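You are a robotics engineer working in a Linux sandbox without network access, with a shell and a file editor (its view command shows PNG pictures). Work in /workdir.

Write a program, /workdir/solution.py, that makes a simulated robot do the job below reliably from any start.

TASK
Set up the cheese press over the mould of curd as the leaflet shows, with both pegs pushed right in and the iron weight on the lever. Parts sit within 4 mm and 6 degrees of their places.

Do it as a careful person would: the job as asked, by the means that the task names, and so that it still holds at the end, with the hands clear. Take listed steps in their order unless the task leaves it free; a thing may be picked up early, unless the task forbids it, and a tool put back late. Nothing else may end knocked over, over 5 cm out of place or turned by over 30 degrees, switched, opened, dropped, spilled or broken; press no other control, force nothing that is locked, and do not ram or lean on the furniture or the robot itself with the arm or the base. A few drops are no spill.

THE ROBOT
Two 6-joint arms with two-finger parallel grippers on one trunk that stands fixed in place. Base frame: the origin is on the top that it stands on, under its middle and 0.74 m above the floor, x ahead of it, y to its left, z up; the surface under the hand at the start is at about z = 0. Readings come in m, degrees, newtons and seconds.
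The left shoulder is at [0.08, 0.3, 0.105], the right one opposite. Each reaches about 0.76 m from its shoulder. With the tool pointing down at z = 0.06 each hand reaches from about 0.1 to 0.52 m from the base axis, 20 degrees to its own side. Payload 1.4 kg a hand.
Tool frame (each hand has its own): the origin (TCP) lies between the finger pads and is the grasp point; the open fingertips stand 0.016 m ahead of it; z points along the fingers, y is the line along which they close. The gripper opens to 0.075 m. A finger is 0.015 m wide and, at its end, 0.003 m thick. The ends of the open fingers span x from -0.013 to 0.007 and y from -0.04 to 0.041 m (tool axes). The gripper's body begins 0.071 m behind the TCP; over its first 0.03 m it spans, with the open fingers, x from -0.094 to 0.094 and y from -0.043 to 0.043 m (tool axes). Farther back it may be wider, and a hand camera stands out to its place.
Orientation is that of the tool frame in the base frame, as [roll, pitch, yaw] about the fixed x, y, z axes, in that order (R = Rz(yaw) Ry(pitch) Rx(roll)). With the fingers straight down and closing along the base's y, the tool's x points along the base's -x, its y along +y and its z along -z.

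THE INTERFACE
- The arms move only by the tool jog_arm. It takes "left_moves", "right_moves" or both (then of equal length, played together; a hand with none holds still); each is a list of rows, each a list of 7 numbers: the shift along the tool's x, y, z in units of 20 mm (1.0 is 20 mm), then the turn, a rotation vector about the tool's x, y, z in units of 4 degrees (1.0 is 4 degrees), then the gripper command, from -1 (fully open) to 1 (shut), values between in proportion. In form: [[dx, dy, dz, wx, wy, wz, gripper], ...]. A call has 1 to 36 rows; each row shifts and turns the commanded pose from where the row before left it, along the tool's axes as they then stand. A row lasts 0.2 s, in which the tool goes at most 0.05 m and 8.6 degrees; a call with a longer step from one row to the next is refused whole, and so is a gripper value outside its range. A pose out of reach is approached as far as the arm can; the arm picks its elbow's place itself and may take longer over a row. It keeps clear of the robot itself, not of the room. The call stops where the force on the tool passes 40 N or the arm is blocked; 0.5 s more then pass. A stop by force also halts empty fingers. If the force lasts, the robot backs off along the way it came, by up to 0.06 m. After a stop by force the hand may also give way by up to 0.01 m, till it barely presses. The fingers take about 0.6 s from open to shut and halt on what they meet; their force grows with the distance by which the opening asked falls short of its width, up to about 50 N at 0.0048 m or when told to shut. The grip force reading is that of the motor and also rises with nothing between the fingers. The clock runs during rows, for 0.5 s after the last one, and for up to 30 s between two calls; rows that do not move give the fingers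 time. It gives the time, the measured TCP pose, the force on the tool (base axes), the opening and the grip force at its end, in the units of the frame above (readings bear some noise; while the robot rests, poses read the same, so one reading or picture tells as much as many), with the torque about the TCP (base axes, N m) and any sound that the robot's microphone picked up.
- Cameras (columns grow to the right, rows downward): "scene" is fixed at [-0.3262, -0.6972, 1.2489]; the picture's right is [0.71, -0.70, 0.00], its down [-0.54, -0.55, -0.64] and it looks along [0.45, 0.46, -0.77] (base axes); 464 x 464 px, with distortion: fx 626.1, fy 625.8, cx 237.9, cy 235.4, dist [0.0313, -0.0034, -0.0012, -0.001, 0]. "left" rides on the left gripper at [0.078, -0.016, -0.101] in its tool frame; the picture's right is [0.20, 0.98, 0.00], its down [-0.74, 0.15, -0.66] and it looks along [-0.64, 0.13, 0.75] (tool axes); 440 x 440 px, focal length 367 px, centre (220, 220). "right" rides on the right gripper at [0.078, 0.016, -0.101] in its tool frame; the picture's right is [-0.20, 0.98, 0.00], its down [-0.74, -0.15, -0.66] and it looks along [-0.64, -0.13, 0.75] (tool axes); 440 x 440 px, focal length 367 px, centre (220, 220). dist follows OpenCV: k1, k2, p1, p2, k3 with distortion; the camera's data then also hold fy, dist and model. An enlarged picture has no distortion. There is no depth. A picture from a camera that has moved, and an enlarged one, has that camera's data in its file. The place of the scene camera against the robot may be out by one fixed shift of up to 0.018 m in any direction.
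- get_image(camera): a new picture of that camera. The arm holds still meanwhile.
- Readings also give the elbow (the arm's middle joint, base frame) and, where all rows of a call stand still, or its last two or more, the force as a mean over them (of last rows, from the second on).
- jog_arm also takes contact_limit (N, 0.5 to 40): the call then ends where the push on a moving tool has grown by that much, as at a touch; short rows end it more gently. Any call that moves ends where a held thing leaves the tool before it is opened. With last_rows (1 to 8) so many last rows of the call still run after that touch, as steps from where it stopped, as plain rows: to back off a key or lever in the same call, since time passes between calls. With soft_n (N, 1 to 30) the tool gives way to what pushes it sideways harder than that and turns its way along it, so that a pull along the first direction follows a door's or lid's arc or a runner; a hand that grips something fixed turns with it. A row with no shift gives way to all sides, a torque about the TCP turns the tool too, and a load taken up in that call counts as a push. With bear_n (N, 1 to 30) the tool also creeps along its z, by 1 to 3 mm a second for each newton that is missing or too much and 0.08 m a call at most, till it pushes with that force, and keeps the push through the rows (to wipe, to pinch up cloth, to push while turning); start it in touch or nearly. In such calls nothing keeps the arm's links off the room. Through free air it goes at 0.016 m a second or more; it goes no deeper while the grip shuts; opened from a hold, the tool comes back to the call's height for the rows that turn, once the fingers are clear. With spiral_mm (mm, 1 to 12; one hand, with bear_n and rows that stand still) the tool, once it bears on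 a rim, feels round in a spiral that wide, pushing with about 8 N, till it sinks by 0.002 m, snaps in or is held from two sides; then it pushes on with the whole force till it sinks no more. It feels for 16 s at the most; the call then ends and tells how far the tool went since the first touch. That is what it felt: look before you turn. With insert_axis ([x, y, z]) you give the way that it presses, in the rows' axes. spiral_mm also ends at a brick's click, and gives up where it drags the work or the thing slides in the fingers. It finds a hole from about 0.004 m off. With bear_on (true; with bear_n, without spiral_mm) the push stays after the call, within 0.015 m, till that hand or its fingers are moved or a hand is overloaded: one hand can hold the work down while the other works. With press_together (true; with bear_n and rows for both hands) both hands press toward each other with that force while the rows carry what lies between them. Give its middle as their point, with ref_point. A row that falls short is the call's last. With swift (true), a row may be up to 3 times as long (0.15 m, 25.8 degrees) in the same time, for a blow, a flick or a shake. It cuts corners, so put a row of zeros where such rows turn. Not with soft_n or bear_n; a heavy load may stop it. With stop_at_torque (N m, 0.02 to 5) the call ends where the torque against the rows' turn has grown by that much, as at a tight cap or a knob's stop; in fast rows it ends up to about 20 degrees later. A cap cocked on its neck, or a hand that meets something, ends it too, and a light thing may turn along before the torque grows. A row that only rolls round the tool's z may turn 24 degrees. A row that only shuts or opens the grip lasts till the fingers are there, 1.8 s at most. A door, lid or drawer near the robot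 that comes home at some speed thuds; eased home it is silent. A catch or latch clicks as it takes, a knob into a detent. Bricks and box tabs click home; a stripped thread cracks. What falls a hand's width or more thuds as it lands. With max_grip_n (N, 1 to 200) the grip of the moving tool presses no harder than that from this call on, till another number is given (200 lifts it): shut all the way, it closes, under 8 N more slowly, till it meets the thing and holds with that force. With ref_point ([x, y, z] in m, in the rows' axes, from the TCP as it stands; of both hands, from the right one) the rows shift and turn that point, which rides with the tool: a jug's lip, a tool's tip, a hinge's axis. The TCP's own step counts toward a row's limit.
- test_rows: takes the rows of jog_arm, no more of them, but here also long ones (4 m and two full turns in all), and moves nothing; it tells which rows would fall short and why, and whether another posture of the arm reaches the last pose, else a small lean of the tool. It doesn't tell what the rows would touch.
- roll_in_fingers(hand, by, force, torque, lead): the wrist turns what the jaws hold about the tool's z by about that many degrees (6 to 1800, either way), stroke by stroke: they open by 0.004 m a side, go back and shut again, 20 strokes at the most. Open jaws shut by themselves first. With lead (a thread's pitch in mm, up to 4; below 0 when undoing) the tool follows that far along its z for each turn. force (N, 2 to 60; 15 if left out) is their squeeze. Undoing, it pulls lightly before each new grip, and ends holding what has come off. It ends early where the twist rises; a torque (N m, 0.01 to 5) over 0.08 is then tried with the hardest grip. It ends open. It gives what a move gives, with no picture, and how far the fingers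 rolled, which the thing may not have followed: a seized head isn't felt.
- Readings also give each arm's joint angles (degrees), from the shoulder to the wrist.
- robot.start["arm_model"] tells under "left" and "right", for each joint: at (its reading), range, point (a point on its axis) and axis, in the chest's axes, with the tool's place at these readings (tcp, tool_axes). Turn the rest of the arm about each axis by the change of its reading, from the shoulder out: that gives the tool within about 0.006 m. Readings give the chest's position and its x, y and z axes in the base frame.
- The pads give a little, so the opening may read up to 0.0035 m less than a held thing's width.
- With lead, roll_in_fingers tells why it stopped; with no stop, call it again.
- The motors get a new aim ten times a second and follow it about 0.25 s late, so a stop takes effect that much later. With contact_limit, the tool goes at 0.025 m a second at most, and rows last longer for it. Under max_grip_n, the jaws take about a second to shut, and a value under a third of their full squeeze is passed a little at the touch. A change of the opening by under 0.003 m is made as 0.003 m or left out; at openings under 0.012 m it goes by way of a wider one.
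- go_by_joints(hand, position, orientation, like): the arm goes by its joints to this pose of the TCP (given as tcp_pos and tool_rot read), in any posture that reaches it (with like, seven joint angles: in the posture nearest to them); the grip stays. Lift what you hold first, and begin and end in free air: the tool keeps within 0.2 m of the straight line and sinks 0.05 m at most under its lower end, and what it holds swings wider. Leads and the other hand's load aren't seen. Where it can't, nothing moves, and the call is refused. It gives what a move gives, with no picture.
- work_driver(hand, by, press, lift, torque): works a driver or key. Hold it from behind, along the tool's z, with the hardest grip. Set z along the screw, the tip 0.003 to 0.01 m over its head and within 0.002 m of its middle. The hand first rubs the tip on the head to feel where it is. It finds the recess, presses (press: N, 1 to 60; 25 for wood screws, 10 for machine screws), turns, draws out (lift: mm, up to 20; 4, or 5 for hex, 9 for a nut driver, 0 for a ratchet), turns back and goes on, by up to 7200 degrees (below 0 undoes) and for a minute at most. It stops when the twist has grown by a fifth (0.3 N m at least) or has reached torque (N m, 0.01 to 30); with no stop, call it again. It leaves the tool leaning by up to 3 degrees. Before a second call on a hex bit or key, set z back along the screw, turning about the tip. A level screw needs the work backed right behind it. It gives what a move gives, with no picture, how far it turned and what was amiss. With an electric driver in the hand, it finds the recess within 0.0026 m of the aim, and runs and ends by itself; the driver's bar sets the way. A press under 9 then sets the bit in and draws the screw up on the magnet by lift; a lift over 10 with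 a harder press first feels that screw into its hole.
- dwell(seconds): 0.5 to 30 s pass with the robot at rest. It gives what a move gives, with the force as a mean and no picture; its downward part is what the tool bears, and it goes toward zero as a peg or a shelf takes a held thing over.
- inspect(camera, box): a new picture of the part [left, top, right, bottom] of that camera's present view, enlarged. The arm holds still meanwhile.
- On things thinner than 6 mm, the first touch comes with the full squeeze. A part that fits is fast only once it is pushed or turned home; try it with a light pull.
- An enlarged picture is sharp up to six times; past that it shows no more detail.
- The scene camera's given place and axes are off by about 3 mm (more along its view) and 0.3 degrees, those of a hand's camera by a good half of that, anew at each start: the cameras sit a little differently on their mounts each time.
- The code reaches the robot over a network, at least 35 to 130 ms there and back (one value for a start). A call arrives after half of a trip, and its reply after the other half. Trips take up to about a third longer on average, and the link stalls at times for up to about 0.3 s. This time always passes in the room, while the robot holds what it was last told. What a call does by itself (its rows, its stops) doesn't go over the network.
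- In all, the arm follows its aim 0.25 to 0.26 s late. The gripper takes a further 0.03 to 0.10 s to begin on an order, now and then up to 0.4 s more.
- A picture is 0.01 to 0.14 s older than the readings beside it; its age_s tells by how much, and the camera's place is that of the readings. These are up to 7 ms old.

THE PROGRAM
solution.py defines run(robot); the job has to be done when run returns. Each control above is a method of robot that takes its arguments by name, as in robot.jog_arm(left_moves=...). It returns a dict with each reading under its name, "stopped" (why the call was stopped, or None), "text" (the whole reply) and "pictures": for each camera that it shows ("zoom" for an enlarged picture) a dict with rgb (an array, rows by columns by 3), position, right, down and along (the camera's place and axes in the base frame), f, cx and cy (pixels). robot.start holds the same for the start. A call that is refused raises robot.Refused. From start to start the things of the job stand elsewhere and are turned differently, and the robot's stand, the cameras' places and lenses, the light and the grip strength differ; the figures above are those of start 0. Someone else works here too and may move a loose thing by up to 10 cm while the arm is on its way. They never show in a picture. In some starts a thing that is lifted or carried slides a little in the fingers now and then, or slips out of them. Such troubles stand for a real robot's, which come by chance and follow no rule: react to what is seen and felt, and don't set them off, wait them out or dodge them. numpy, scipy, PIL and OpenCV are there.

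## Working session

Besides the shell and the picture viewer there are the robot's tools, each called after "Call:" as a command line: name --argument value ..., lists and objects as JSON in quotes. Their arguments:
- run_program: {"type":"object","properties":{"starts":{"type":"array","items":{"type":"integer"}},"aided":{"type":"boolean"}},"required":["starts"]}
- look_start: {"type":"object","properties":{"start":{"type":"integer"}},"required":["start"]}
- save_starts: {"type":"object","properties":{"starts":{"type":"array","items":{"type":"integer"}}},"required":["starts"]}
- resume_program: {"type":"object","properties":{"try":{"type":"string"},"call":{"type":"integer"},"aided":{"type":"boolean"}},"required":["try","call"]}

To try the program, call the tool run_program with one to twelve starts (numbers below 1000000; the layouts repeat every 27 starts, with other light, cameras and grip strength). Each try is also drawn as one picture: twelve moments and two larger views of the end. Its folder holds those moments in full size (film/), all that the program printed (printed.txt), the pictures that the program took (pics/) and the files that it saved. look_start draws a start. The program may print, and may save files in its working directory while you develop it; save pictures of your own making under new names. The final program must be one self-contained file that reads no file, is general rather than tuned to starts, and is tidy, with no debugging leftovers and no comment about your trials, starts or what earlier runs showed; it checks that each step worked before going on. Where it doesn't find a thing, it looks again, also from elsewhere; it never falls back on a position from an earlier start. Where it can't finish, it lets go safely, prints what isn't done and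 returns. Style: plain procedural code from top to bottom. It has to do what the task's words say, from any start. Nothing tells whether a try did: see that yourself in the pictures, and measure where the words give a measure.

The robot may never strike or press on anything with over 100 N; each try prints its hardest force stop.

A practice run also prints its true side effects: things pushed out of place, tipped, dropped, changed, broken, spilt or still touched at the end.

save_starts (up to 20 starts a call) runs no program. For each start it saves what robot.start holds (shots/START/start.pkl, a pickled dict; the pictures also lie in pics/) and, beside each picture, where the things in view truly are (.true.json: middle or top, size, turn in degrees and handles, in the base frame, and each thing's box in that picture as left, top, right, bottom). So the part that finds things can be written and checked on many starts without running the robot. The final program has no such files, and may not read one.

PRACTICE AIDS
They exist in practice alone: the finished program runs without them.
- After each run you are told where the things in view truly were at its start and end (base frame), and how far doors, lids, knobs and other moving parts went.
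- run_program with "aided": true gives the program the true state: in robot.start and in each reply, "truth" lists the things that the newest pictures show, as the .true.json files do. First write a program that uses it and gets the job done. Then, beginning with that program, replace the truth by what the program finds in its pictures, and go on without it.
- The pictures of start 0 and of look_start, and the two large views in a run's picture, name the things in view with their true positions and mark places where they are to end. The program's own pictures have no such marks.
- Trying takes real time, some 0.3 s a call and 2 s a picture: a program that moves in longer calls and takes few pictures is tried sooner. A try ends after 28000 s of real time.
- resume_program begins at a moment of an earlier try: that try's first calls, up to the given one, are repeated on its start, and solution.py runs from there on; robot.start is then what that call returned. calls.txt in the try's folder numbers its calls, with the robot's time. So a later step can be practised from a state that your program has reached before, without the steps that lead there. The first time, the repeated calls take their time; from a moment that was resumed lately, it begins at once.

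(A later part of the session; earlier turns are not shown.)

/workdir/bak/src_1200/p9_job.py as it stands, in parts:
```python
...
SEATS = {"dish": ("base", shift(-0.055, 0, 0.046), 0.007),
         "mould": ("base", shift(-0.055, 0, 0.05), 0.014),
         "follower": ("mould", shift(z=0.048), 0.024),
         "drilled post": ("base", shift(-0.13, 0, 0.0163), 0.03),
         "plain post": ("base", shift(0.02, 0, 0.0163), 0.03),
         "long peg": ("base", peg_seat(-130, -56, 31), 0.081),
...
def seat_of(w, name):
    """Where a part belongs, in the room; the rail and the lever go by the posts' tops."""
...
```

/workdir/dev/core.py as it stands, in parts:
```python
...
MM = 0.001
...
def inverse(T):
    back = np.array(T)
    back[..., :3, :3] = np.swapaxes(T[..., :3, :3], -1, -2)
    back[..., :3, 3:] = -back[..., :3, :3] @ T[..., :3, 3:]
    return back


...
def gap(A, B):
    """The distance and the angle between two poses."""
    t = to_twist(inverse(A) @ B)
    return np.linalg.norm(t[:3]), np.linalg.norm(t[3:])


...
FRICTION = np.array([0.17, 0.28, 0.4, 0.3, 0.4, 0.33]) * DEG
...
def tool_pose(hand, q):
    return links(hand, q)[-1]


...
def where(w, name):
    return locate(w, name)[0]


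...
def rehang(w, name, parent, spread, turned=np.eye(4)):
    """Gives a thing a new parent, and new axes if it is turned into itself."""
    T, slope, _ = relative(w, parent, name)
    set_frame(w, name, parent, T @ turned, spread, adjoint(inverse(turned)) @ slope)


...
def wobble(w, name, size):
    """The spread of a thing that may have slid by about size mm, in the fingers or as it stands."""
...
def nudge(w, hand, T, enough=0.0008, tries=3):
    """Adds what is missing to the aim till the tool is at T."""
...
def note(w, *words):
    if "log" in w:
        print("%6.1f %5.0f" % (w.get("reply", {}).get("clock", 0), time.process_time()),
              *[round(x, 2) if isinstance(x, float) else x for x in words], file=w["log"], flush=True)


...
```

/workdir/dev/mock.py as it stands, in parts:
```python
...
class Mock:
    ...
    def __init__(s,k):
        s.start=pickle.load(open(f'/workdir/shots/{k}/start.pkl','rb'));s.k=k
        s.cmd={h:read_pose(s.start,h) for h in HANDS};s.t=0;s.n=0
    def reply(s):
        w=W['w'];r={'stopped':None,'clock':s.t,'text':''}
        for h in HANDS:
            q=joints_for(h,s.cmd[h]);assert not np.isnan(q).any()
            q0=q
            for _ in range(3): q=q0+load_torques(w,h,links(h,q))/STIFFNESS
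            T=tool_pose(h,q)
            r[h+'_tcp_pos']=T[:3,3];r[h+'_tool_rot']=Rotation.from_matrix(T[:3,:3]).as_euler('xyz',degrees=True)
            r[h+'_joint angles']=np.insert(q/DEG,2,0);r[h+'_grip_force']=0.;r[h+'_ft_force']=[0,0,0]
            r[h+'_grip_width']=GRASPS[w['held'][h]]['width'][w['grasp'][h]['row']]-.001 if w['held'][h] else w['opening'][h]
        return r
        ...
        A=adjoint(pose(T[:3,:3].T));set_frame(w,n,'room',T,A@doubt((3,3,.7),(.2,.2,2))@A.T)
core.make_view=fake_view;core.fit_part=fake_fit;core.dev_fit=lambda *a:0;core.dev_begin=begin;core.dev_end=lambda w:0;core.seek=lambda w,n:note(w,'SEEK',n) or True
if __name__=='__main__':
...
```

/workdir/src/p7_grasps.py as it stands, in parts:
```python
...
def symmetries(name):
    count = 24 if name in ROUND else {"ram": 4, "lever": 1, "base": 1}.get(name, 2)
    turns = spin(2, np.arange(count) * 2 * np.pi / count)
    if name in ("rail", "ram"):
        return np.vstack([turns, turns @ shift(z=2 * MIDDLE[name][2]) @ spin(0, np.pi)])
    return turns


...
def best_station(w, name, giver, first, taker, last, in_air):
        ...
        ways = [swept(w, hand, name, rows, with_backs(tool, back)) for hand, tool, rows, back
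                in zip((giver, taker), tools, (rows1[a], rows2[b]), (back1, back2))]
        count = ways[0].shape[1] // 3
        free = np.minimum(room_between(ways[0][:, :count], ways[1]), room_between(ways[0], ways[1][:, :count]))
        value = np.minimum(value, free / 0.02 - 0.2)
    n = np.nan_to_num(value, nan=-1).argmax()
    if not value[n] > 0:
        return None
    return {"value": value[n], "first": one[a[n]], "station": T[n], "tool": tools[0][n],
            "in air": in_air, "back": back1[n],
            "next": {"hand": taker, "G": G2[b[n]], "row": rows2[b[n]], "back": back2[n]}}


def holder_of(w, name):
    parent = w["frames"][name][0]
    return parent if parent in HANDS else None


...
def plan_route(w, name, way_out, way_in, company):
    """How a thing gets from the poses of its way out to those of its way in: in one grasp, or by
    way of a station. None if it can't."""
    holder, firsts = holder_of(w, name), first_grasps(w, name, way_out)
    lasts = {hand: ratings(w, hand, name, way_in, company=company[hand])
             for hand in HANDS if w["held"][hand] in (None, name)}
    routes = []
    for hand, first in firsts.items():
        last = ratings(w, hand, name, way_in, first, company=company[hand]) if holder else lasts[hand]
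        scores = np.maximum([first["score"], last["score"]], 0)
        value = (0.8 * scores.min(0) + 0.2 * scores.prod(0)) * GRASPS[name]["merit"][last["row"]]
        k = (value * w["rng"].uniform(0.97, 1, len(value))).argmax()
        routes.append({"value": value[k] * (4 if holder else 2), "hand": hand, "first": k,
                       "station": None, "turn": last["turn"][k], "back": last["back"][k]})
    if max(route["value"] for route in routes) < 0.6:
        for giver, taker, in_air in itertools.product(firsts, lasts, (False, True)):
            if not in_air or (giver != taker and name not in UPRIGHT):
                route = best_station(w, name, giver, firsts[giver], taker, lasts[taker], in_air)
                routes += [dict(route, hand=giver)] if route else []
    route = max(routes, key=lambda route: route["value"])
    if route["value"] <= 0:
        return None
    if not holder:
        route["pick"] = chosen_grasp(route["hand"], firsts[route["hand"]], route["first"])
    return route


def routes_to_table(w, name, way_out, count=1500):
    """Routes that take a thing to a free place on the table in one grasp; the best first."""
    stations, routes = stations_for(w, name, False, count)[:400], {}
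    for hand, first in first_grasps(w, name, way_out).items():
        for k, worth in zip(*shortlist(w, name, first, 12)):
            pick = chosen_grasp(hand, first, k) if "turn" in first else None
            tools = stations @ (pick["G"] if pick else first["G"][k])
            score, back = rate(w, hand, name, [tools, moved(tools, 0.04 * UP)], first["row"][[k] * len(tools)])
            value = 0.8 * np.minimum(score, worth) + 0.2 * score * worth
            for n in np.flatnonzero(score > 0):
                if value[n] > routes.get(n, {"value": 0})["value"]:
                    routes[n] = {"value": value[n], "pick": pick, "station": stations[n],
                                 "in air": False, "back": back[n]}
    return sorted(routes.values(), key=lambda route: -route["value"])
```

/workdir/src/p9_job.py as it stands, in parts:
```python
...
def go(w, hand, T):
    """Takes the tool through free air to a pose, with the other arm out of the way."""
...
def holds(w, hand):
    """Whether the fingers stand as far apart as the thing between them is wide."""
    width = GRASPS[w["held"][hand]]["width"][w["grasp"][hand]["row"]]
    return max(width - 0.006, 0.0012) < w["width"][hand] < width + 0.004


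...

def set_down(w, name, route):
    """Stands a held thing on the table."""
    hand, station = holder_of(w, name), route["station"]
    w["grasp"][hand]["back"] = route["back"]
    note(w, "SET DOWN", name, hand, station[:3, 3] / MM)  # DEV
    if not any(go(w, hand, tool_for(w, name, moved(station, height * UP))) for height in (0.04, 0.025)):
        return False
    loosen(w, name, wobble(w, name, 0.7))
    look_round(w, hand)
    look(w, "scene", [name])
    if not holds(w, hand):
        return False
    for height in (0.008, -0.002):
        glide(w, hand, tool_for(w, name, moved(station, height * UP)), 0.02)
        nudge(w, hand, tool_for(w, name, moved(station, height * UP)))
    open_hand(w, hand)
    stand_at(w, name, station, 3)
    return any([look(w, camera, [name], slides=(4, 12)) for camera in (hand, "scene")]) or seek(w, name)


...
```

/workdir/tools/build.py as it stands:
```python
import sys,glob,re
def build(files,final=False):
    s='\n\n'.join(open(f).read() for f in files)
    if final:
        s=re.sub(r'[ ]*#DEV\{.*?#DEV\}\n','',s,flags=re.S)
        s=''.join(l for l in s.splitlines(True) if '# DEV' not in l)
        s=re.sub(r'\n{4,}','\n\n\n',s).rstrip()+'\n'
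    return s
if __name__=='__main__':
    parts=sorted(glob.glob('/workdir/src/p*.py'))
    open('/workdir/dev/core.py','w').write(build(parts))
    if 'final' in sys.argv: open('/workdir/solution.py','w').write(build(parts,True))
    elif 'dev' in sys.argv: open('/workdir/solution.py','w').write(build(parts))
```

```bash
        if name == "short peg" and not (hold_level(w, OTHER[hand]) and line_up(w, name, depth + 0.003)):
            return False
        if drive(w, name, depth - bite):
            look_at_leads(w, name, HANDS if w["held"][OTHER[hand]] else [OTHER[hand]])
            if off_line(w, name)[0] < depth - bite + 0.004:
                return True
        note(w, "CAUGHT", name)  # DEV
        relax(w, hand)
        glide(w, hand, hover(w, name, depth + 0.008), 0.025)
    return False


def press_in(w, name, left):
    """Takes an entered part on till that much of its way is left, and lets go."""
    hand = holder_of(w, name)
    for _ in range(3):
        drive(w, name, left or (-0.003 if "peg" in name else 0.001))
        loosen(w, name, wobble(w, name, 0.5))
        look_at_leads(w, name, [OTHER[hand]])
        look(w, OTHER[hand], [name])
        note(w, "driven", np.array(off_line(w, name)) / MM)  # DEV
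        if off_line(w, name)[0] < left + 0.002:
            break
    let_go(w, name, SEATS[name][0])
    note(w, "RESULT", name, to_twist(inverse(seat_of(w, name)) @ where(w, name)) / np.repeat([MM, DEG], 3), is_home(w, name))  # DEV


def put_in(w, name, route):
    """Takes a held part to its seat, sets it in and lets go."""
    hand, depth = holder_of(w, name), SEATS[name][2]
    rehang(w, name, hand, wobble(w, name, 0.5), inverse(route["turn"]))
    w["grasp"][hand]["back"] = route["back"]
    note(w, "PUT IN", name, hand, hover(w, name, 0)[:3, 2], reading_for(w, hand, hover(w, name, 0)) / DEG)  # DEV
    if any(go(w, hand, hover(w, name, depth + extra)) for extra in (0.025, 0.012)):
        if enter(w, name):
            press_in(w, name, route["left"])
        else:
            w["shunned"][hand] += (w["q"][hand],)
    if name == "short peg" and holder_of(w, "lever"):
        let_go(w, "lever", "drilled post")
    dev_truth(w)  # DEV


# ---------------------------------------------------------------- the job

def check_grip(w, name):
    """Looks for a thing that has left the fingers; False if it isn't found."""
    hand = holder_of(w, name)
    if not hand or holds(w, hand):
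        return True
    note(w, "LOST", name)  # DEV
    rehang(w, name, "room", doubt(20, 20))
    open_hand(w, hand)
    return seek(w, name)


def fit_home(w, name):
    """Does one step of the leaflet, and again till the part is seen in its seat."""
    w["shunned"] = dict.fromkeys(HANDS, ())
    for _ in range(12):
        if not check_grip(w, name):
            return False
        if is_home(w, name):
            return True
        if "peg" in name and not holder_of(w, name) and is_entered(w, name):
            grasp = plan_slide(w, name, where(w, name), seat_of(w, name))
            note(w, "FINISH", name, grasp["value"], grasp["share"])  # DEV
            if grasp["value"] > 0 and take(w, name, grasp):
                press_in(w, name, (1 - grasp["share"]) * off_line(w, name)[0])
            continue
        route = plan_step(w, name)
        note(w, "ROUTE", name, route and (route["value"], route["drawn"], route["left"]))  # DEV
        if route is None:
            continue
        if route["drawn"]:
            if pick_up(w, name, route["draw"], route["drawn"] * route["draw"]["share"] * unit(freeing(w, name))):
                let_go(w, name, "peg block")
        elif "pick" in route and not pick_up(w, name, route["pick"], freeing(w, name)):
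            continue
        elif route["station"] is not None:
            (hand_over if route["in air"] else set_down)(w, name, route)
        elif "pick" not in route:
            put_in(w, name, route)
    return False


def move_on_table(w, name, routes):
    """Takes a thing to the first of these places that it gets to."""
    for route in routes[:4]:
        if not check_grip(w, name):
            return False
        if holder_of(w, name) or pick_up(w, name, route["pick"], freeing(w, name)):
            if set_down(w, name, route):
                return True
    return not holder_of(w, name) or put_away(w, name)


def put_away(w, name):
    """Sets a held thing down at the nearest free place."""
    routes = routes_to_table(w, name, None, 6000)
    routes.sort(key=lambda route: hardness(route["value"]) + 10 * gap(route["station"], where(w, name))[0])
    return any(holder_of(w, name) and set_down(w, name, route) for route in routes[:6])


def make_room(w):
    """Clears the base, and moves it if the arms can't work well where it stands."""
    base = where(w, "base")
    for name in SEATS:
        balls = placed(moved(where(w, name), -0.01 * UP), part_balls(name))
        if room_to_things(balls[None], obstacles([("base", base)]))[0] < 0 and balls[:, 2].min() > 0.03:
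            routes = routes_to_table(w, name, way_out_of(w, name))
            move_on_table(w, name, [route for route in routes if gap(route["station"], base)[0] > 0.35])
    move_on_table(w, "base", better_sites(w))


def survey(w, name):
    """Measures a thing from two sides with each hand's camera."""
    for hand in HANDS:
        park(w, OTHER[hand])
        for _ in range(2):
            watch(w, hand, [name], CORNERS[name], np.eye(3) * 0.003 ** 2)
            look_round(w, hand)


def run(robot):
    w = new_world(robot)
    dev_begin(w)  # DEV
    for hand in HANDS:
        park(w, hand)
    for name in ("base", "peg block", "rack", *SEATS):
        look(w, "scene", [name])
    survey(w, "base")
    make_room(w)
    dev_truth(w)  # DEV
    for name in SEATS:
        if not fit_home(w, name):
            print("Not done:", name)
            break
        w["done"].append(name)
    for hand in HANDS:
        if w["held"][hand]:
            put_away(w, w["held"][hand])
        park(w, hand)
    dev_end(w)  # DEV
E
python3 - <<'E'
s=open('/workdir/src/p5_belief.py').read()
s=s.replace('''def measure(w, view, name''','''def stand_at(w, name, T, size):
    """Notes that a thing stands at T, give or take size mm."""
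    set_frame(w, name, "room", T, doubt(0.5, 0.15))
    loosen(w, name, wobble(w, name, size))


def measure(w, view, name''')
open('/workdir/src/p5_belief.py','w').write(s)
s=open('/workdir/dev/mock.py').read()
s=s.replace("core.dev_end=lambda w:0","core.dev_end=lambda w:0;core.seek=lambda w,n:note(w,'SEEK',n) or True")
open('/workdir/dev/mock.py','w').write(s)
E
python3 tools/build.py; (python3 dev/mock.py 3 > /tmp/o1.txt 2>&1 & python3 dev/mock.py 7 > /tmp/o2.txt 2>&1; wait); cat /tmp/o1.txt /tmp/o2.txt; for k in 3 7; do grep "[A-Z][A-Z][A-Z]" /tmp/mock$k.txt | cut -c1-150; done
```

```text
Not done: long peg
3 sim 603 s, 173 pictures, 0 calls, cpu 146 s
Not done: long peg
7 sim 615 s, 130 pictures, 0 calls, cpu 156 s
  26.4   108 SITE [264.  42.] -54 54.28 [26.   3.7  3.4  4.1  3.6  5.6  2.2  1.9  1.9  1.9]
  26.4   108 SITE [270.5  89.4] -164 34.46 [3.9 3.7 2.1 3.9 3.8 5.6 1.9 1.9 1.9 1.9]
  26.4   108 SITE [269.5  21.4] 176 34.87 [4.7 3.7 2.1 3.9 3.4 5.6 1.9 1.9 1.9 1.9]
  26.4   108 TAKE base right [ 24.2 -34.   48.7] [-0.2  0.3 -0.9] 0
  41.2   108 SET DOWN base right [270.5  89.4   0. ]
  59.6   109 ROUTE dish (np.float64(2.0), 0, 0)
  59.6   109 TAKE dish left [ 25.3 -43.3  21.5] [-0.1  0.3 -0.9] 0
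  83.2   110 ROUTE dish (np.float64(4.0), 0, 0)
  83.2   110 PUT IN dish left [-0.1 -0.3 -0.9] [ 18.3  19.6 100.4  58.2  70.1  95.1]
 111.8   112 RESULT dish [ 0.3  0.1 -2.1  0.  -0.1  0. ] True
 111.8   112 ROUTE mould (np.float64(2.0), 0, 0)
 111.8   112 TAKE mould left [39.8  4.4 66.6] [ 0.5  0.  -0.9] 0
 134.8   113 ROUTE mould (np.float64(4.0), 0, 0)
 134.8   113 PUT IN mould left [ 0.4 -0.3 -0.9] [ 43.5  -7.5 115.8  41.7  89.9  -0.1]
 162.2   115 RESULT mould [-0.9 -0.6  0.2 -0.1  0.2  0.1] True
 162.2   116 ROUTE follower (np.float64(2.0), 0, 0)
 162.2   116 TAKE follower left [-0.  -5.2 32.6] [ 0.2  0.3 -0.9] 0
 196.4   117 ROUTE follower (np.float64(4.0), 0, 0)
 196.4   117 PUT IN follower left [ 0.3 -0.2 -0.9] [ 37.1   2.1 101.1  57.   93.2   8. ]
 226.0   119 RESULT follower [0.5 0.4 0.4 0.  0.1 0.1] True
 226.0   119 ROUTE drilled post (np.float64(2.0), 0, 0)
 226.0   119 TAKE drilled post left [ -0.   -4.8 128.5] [ 0.9 -0.  -0.3] 0
 247.4   120 ROUTE drilled post (np.float64(4.0), 0, 0)
 247.4   120 PUT IN drilled post left [ 0.3 -0.9 -0.3] [  6.6  -4.2 125.2  12.   30.1 -38.9]
 282.0   125 RESULT drilled post [-0.6 -1.6 -2.6 -0.4  0.   0.2] True
 282.0   125 ROUTE plain post (np.float64(2.0), 0, 0)
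 282.0   125 TAKE plain post right [ -0.   -4.8 128.5] [ 0.9  0.2 -0.3] 0
 305.4   126 ROUTE plain post (np.float64(4.0), 0, 0)
 305.4   126 PUT IN plain post right [-0.3  0.9 -0.3] [ 46.3   4.  118.7   3.5  35.5 -30.7]
 348.4   128 RESULT plain post [ 1.7 -0.1 -1.4 -0.  -0.4  0.1] True
 348.4   133 ROUTE long peg (np.float64(1.36), 0, 0.05)
 348.4   133 TAKE long peg left [ -3.2  -5.6 -18.6] [ 0.3 -0.5 -0.8] 0
 378.0   135 ROUTE long peg (np.float64(1.36), 0, 0.05)
 378.0   135 PUT IN long peg left [ 0.1 -0.3 -0.9] [ 15.8  10.8 112.1  46.1  73.2 -56.2]
 415.6   138 RESULT long peg [ -4.7  -2.8 -48.4  -0.2  -0.4   0.8] False
 415.6   138 FINISH long peg 0.85 1
 415.6   138 TAKE long peg left [ -0.   -2.8 -21.1] [ 0.2 -0.7 -0.6] 0
 443.8   139 RESULT long peg [ 0.3 -0.7  5.5  0.2 -0.1 -0.3] False
 443.8   139 FINISH long peg 0.68 1
 443.8   139 TAKE long peg left [ -0.   -1.6 -24.5] [ 0.2 -0.7 -0.6] 0
 457.4   139 RESULT long peg [-1.3 -3.2  5.9  0.2 -0.2  0. ] False
 457.4   139 FINISH long peg 0.68 1
 457.4   139 TAKE long peg left [ -0.   -1.6 -24.5] [ 0.2 -0.7 -0.6] 0
 471.0   140 RESULT long peg [-2.9 -5.6  6.5  0.2 -0.3  0.3] False
 471.0   140 FINISH long peg 0.68 1
 471.0   140 TAKE long peg left [ -0.   -1.6 -24.5] [ 0.2 -0.7 -0.6] 0
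 484.6   141 RESULT long peg [-4.3 -8.2  7.1  0.4 -0.4  0.6] False
 484.6   141 ROUTE long peg (np.float64(1.2503596882758197), 0, 0)
 484.6   141 TAKE long peg left [ -0.4  -1.5 -24.5] [ 0.1 -0.8 -0.6] 0
 498.4   142 ROUTE long peg (np.float64(2.7140162209093313), 0, 0)
 498.4   142 PUT IN long peg left [ 0.2 -0.7 -0.6] [  0.3   4.6 128.8  27.6  42.8 -64.9]
 536.8   147 RESULT long peg [-2.   0.2  3.6 -0.5 -0.5  0.1] False
 536.8   147 FINISH long peg 0.76 1
 536.8   147 TAKE long peg left [ -0.   -2.8 -21.1] [ 0.2 -0.7 -0.6] 0
 557.4   147 RESULT long peg [-3.3 -1.6  3.2 -0.5 -0.6  0.3] False
 557.4   148 FINISH long peg 0.84 1
 557.4   148 TAKE long peg left [ -0.   -2.8 -21.1] [ 0.2 -0.7 -0.6] 0
 571.0   148 RESULT long peg [-4.6 -3.6  3.1 -0.4 -0.7  0.6] False
 571.0   148 FINISH long peg 0.85 1
 571.0   148 TAKE long peg left [ -0.   -2.8 -21.1] [ 0.2 -0.7 -0.6] 0
 584.6   149 RESULT long peg [-5.8 -5.8  3.4 -0.3 -0.7  0.9] False
 584.6   150 ROUTE long peg (np.float64(1.5959721975480512), 0, 0)
 584.6   150 TAKE long peg left [ -0.   -2.8 -21.1] [ 0.2 -0.7 -0.6] 0
  28.2    11 TAKE drilled post left [ -4.8   0.  170.5] [-0.3 -0.2 -0.9] 0
  52.2    12 SET DOWN drilled post left [500.3 451.8  14.7]
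  73.2    92 SITE [ 244. -109.] -6 55.2 [26.1  4.6  3.4  3.9  5.9  1.9  3.5  2.   1.9  1.9]
  73.2    92 SITE [260.9 -39.4] 19 34.35 [5.3 4.6 3.4 3.8 2.4 1.9 3.5 2.2 1.9 1.9]
  73.2    92 SITE [243.2 -56.1] 170 34.77 [5.2 4.6 2.  3.8 5.2 1.9 2.2 1.9 1.9 1.9]
  73.2    92 TAKE base left [15.8 34.  48.7] [ 0.3 -0.  -0.9] 0
  96.0    93 SET DOWN base left [260.9 -39.4   0. ]
 109.4    93 ROUTE dish (np.float64(2.0), 0, 0)
 109.4    93 TAKE dish left [ 25.3 -43.3  21.5] [ 0.2  0.3 -0.9] 0
 127.6    94 ROUTE dish (np.float64(4.0), 0, 0)
 127.6    94 PUT IN dish left [ 0.3  0.  -0.9] [ 81.5  12.3 110.   56.  109.9 -94.8]
 150.4    95 RESULT dish [ 0.  -0.4 -2.4  0.  -0.   0. ] True
 150.4    96 ROUTE mould (np.float64(2.0), 0, 0)
 150.4    96 TAKE mould left [ 36.9 -15.3  67.6] [ 0.3 -0.1 -0.9] 0
 175.6    96 ROUTE mould (np.float64(4.0), 0, 0)
 175.6    96 PUT IN mould left [ 0.1 -0.3 -0.9] [73.4 15.  89.1 55.9 90.8  2.2]
 211.4    98 RESULT mould [ 2.2 -0.5  0.9 -0.1 -0.5 -0.2] True
 211.4    99 ROUTE follower (np.float64(2.0), 0, 0)
 211.4    99 TAKE follower left [ 3.7 -3.7 32.6] [ 0.3  0.2 -0.9] 0
 235.2    99 ROUTE follower (np.float64(4.0), 0, 0)
 235.2    99 PUT IN follower left [ 0.1 -0.3 -0.9] [67.2 15.1 85.9 58.9 89.1 -3.9]
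 288.2   103 RESULT follower [ 0.5 -0.   1.9 -0.3  0.2 -0.1] True
 288.2   104 ROUTE drilled post (np.float64(0.5691011261800929), 0, 0)
 288.2   104 TAKE drilled post left [-4.5  0.  97.3] [-0.2  0.1 -1. ] 3
 313.6   105 HAND OVER drilled post left [476.5 -48.9 458.1]
 330.8   106 TAKE drilled post right [  0.   -1.1 134.9] [-0.2 -0.   1. ] 0
 330.8   106 GOAL not free right [  30.2   85.    34.4 -133.1   84.8  159.2]
 330.8   107 ROUTE drilled post (np.float64(0.6833663380218592), 0, 0)
 330.8   107 HAND OVER drilled post left [ 407.3 -137.6  416. ]
 335.6   108 TAKE drilled post right [  0.    2.7 176.2] [0.7 0.7 0.1] 0
 352.8   108 ROUTE drilled post (np.float64(2.952000000000001), 0, 0)
 352.8   108 PUT IN drilled post right [-0.3  0.9 -0.3] [ 21.7 -29.9 145.6  56.7  20.2  98. ]
 400.6   112 RESULT drilled post [-0.5 -0.5  0.6 -0.1  0.2 -0. ] True
 400.6   112 ROUTE plain post (np.float64(2.0), 0, 0)
 400.6   112 TAKE plain post left [  0.    4.8 128.5] [ 0.6 -0.7 -0.3] 0
 427.2   113 ROUTE plain post (np.float64(4.0), 0, 0)
 427.2   113 PUT IN plain post left [ 0.3 -0.9 -0.3] [ 48.5 -14.1 138.9 -13.4  69.   -8.1]
 453.2   115 RESULT plain post [ 0.   0.  -1.9  0.2  0.1 -0. ] True
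 453.2   122 ROUTE long peg (np.float64(0.3739282081471931), np.float64(0.05099999999999997), 0)
 453.2   122 TAKE long peg right [ -4.6  -4.6 -18.6] [ 0.3 -0.7 -0.7] 4
 480.8   128 ROUTE long peg (np.float64(0.4674102601839506), 0, 0)
 480.8   128 TAKE long peg right [ -4.2  -7.3 -14.6] [-0.2 -0.5 -0.9] 3
 499.8   128 SET DOWN long peg right [ 193.6 -462.6    8.7]
 531.0   132 ROUTE long peg (np.float64(0.4674102601840126), 0, 0)
 531.0   132 SET DOWN long peg right [ 184.7 -385.4    8.7]
 531.0   132 GOAL not free right [-97.9  -3.4 152.1  62.5  34.2 -26.4]
 531.0   132 GOAL not free right [-97.9   0.3 153.6  57.3  34.2 -26.4]
 531.0   134 ROUTE long peg (np.float64(0.46741026018401344), 0, 0)
 531.0   134 SET DOWN long peg right [ 222.4 -363.2    8.7]
 531.0   134 GOAL not free right [-74.7   0.7 147.2  58.3  32.4 -20.3]
 531.0   134 GOAL not free right [-74.7   4.  148.6  53.6  32.4 -20.3]
 531.0   136 ROUTE long peg (np.float64(0.46741026018400694), 0, 0)
 531.0   136 SET DOWN long peg right [ 135.6 -454.7    8.7]
 531.0   136 GOAL not free right [-127.9  -37.2  168.    42.5   28.9   17.4]
 531.0   136 GOAL not free right [-127.9  -33.2  170.8   35.8   28.9   17.4]
 531.0   138 ROUTE long peg (np.float64(0.46741026018399956), 0, 0)
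 531.0   138 SET DOWN long peg right [ 223.4 -277.3    8.7]
 531.0   138 GOAL not free right [  2.8  37.6 102.7 100.   76.3 -72.5]
 531.0   138 GOAL not free right [  2.8  39.6 103.4  97.3  76.3 -72.5]
 531.0   140 ROUTE long peg (np.float64(0.46741026018402604), 0, 0)
 531.0   140 SET DOWN long peg right [ 184.5 -363.     8.7]
 531.0   140 GOAL not free right [-117.8  -28.8  167.2   68.5   32.6  -21.2]
 531.0   140 GOAL not free right [-117.8  -24.1  169.6   61.4   32.6  -21.2]
 531.0   142 ROUTE long peg (np.float64(0.46741026018402776), 0, 0)
 531.0   142 SET DOWN long peg right [  96.1 -522.1    8.7]
 538.8   142 GOAL not free right [-60.6  44.1  94.8 100.9 107.2 -89.9]
 538.8   144 ROUTE long peg (np.float64(0.4674102601840256), 0, 0)
 538.8   144 SET DOWN long peg right [ 187.  -433.2    8.7]
 553.6   145 GOAL not free right [-27.7  39.6 103.6  97.6 100.5 -85.9]
 553.6   147 ROUTE long peg (np.float64(0.46741026018402776), 0, 0)
 553.6   147 SET DOWN long peg right [ 175.8 -378.6    8.7]
 553.6   147 GOAL not free right [-112.9  -15.7  161.1   63.9   33.4  -24. ]
 553.6   147 GOAL not free right [-112.9  -11.4  163.    57.6   33.4  -24. ]
 553.6   149 ROUTE long peg (np.float64(0.4674102601840139), 0, 0)
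 553.6   149 SET DOWN long peg right [ 212.  -262.3    8.7]
 579.8   157 ROUTE long peg (np.float64(0.4674102601840191), 0, 0)
 579.8   157 SET DOWN long peg right [ 190.9 -472.2    8.7]
 608.4   159 GOAL not free right [-47.8  49.   86.  106.3  87.1 -78.6]
```

```bash
cd /workdir; export OMP_NUM_THREADS=1 OPENBLAS_NUM_THREADS=1; python3 - <<'E'
s=open('src/p7_grasps.py').read()
s=s.replace('''"station": T[n], "tool": tools[0][n],''','''"station": T[n], "G": G1[a[n]],''')
s=s.replace('''"station": None, "turn": last["turn"][k], "back": last["back"][k]})''','''"station": None, "G": last["turn"][k] @ last["G"][k], "back": last["back"][k]})''')
s=s.replace('''            tools = stations @ (pick["G"] if pick else first["G"][k])
''','''            G = pick["G"] if pick else first["G"][k]
            tools = stations @ G
''')
s=s.replace('''"pick": pick, "station": stations[n],
''','''"pick": pick, "station": stations[n], "G": G,
''')
open('src/p7_grasps.py','w').write(s)
s=open('src/p9_job.py').read()
s=s.replace('''def set_down(w, name, route):
    """Stands a held thing on the table."""
    hand, station = holder_of(w, name), route["station"]
    w["grasp"][hand]["back"] = route["back"]
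''','''def adopt(w, name, route):
    """Of the ways in which a held thing looks the same, goes by the one that the route has."""
    hand, T = w["frames"][name]
    turned = min(symmetries(name), key=lambda S: gap(T @ S, inverse(route["G"]))[1])
    rehang(w, name, hand, wobble(w, name, 0.5), turned)
    w["grasp"][hand]["back"] = route["back"]
    return hand


def set_down(w, name, route):
    """Stands a held thing on the table."""
    hand, station = adopt(w, name, route), route["station"]
''')
s=s.replace('''    hand = holder_of(w, name)
    w["grasp"][hand]["back"] = route["back"]
    note(w, "HAND OVER", name, hand, route["station"][:3, 3] / MM)  # DEV
    if not go(w, hand, route["tool"]) or not holds(w, hand):
        return False
    nudge(w, hand, route["tool"], 0.003)
''','''    hand = adopt(w, name, route)
    note(w, "HAND OVER", name, hand, route["station"][:3, 3] / MM)  # DEV
    if not go(w, hand, route["station"] @ route["G"]) or not holds(w, hand):
        return False
    nudge(w, hand, route["station"] @ route["G"], 0.003)
''')
s=s.replace('''    hand, depth = holder_of(w, name), SEATS[name][2]
    rehang(w, name, hand, wobble(w, name, 0.5), inverse(route["turn"]))
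    w["grasp"][hand]["back"] = route["back"]
''','''    hand, depth = adopt(w, name, route), SEATS[name][2]
''')
s=s.replace('''route and (route["value"], route["drawn"], route["left"]))''','''*([route["value"], route["drawn"], route["left"]] if route else []))''')
open('src/p9_job.py','w').write(s)
s=open('dev/mock.py').read()
s=s.replace("""            T=tool_pose(h,q)
""","""            q=s.q[h]=np.clip(s.q.get(h,q),q-FRICTION,q+FRICTION);T=tool_pose(h,q)
""").replace("s.t=0;s.n=0","s.t=0;s.n=0;s.q={}")
s=s.replace("core.make_view=","core.is_home=lambda w,n:not holder_of(w,n) and gap(where(w,n),seat_of(w,n))[0]<.012;core.make_view=")
open('dev/mock.py','w').write(s)
E
python3 tools/build.py dev; (python3 dev/mock.py 21 > /tmp/o1.txt 2>&1 & python3 dev/mock.py 7 > /tmp/o2.txt 2>&1; wait); cat /tmp/o1.txt /tmp/o2.txt; for k in 21 7; do grep "[A-Z][A-Z][A-Z]" /tmp/mock$k.txt | grep -v "ROUTE\|RESULT\|TAKE" | cut -c1-110 | awk '{$1="";$2="";print}' | tail -25; done
```

```text
21 sim 909 s, 240 pictures, 0 calls, cpu 228 s
7 sim 947 s, 260 pictures, 0 calls, cpu 175 s
  SITE [317. -71.] 87 41.29 [13. 3.8 2. 3.8 7.3 1.9 3.5 1.9 1.9 2. ]
  SITE [236.6 64.4] 42 33.77 [6.4 2.8 2.1 4.1 3.6 2. 2.4 2.8 1.9 1.9]
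  SITE [252.4 54. ] 55 34.11 [6.7 2.8 2.1 4.1 3.6 1.9 3.5 2. 1.9 1.9]
  SET DOWN base left [236.6 64.4 0. ]
  PUT IN dish left [ 0.3 0.1 -0.9] [ 83.2 -2.1 125.8 58.1 110. -84.6]
  PUT IN mould left [ 0.3 -0.6 -0.8] [ 53.6 -20.1 129.5 31. 83.9 -7.3]
  PUT IN follower left [ 0.2 -0.3 -0.9] [ 64.6 -2.7 105.8 57.7 95.6 15.6]
  PUT IN drilled post right [-0.5 0.6 -0.6] [ 41.1 -3.5 123.4 61. 40. 88.8]
  PUT IN plain post left [ 0.5 -0.6 -0.6] [ 49.9 -30.9 124.3 36.6 91.3 1.1]
  PUT IN long peg right [ 0.5 0.5 -0.7] [ 87.8 -22.6 158.4 9.3 120.4 -53.9]
  FINISH long peg 0.77 1
  HAND OVER rail right [438. -79.5 389.6]
  PUT IN rail left [ 0.8 -0.6 0. ] [ 87.5 -20.7 169.8 -59.1 139.6 -90. ]
  PUT IN ram right [ 0.4 0.3 -0.9] [ 71.4 3.3 84.4 65.5 104.2 26.2]
  PUT IN lever right [ 0.5 0.4 -0.8] [ 74.7 -4. 88.8 60. 110.4 26.3]
  PUT IN short peg right [ 0.1 0.8 -0.6] [ 73.2 -39.3 123.1 44.2 83.7 -68.3]
  LEVEL [0. 0. 0.6] [-0.1 0.6 0. ] [0. 0. 0.]
  PUT IN weight left [ 0.5 -0.4 -0.8] [ 24.6 -11.9 89.1 63.1 84.5 -6.6]
  SET DOWN drilled post left [500.3 451.8 14.7]
  SITE [ 244. -109.] -6 55.2 [26.1 4.6 3.4 3.9 5.9 1.9 3.5 2. 1.9 1.9]
  SITE [260.9 -39.4] 19 34.35 [5.3 4.6 3.4 3.8 2.4 1.9 3.5 2.2 1.9 1.9]
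  SITE [243.2 -56.1] 170 34.77 [5.2 4.6 2. 3.8 5.2 1.9 2.2 1.9 1.9 1.9]
  SET DOWN base left [260.9 -39.4 0. ]
  PUT IN dish left [ 0.3 0. -0.9] [ 81.4 12.3 110. 56. 110. -94.8]
  PUT IN mould left [ 0.1 -0.3 -0.9] [73.4 15. 89.1 55.9 90.8 2.2]
  PUT IN follower left [ 0.1 -0.3 -0.9] [67.2 15.3 85.9 59. 88.7 -3.6]
  HAND OVER drilled post left [390.4 285.1 104.4]
  PUT IN drilled post right [-0.3 0.9 -0.3] [ 32.6 -37.6 133.8 51. 24.1 -54.8]
  PUT IN plain post left [ 0.3 -0.9 -0.3] [ 48.5 -14.1 138.9 -13.4 69. -8. ]
  SET DOWN long peg right [ 135.5 -506.1 8.7]
  PUT IN long peg right [-0.4 0.4 -0.8] [ 15.6 -6.5 143.8 59.5 60.9 86.2]
  HAND OVER rail right [357.2 71.1 376.7]
  PUT IN rail left [-0.2 -1. 0. ] [ 43.8 -3.7 158.4 -64.7 32.8 -90. ]
  PUT IN ram right [-0.3 0.8 -0.5] [ 33. -15.8 111.5 61.5 32.9 -63.4]
  HAND OVER lever right [390.5 115. 196.4]
  PUT IN lever left [ 0.5 -0.9 0. ] [ 53.3 -21.5 153.3 -41.8 82.3 90. ]
  PUT IN short peg right [ 0.2 0.6 -0.8] [ 78.8 -39.6 113. 65.8 97.1 -41.1]
  LEVEL [ 0. -0. 0.] [-0. 0.7 0. ] [0. 0. 0.]
  PUT IN weight left [ 0.6 -0.5 -0.6] [41.4 6.2 77.1 46.7 90.3 0.2]
```

```bash
cd /workdir; ls; wc -l src/*.py; mkdir -p bak/src_1300 && cp src/*.py bak/src_1300/
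```

```text
bak
dev
pics
runs
shots
solution.py
src
start0
tools
v
  227 src/p1_geometry.py
   70 src/p2_shapes.py
  199 src/p3_paths.py
  238 src/p4_fitting.py
  311 src/p5_belief.py
  161 src/p6_motion.py
  301 src/p7_grasps.py
  189 src/p8_plans.py
  382 src/p9_job.py
   93 src/pz_dev.py
 2171 total
```

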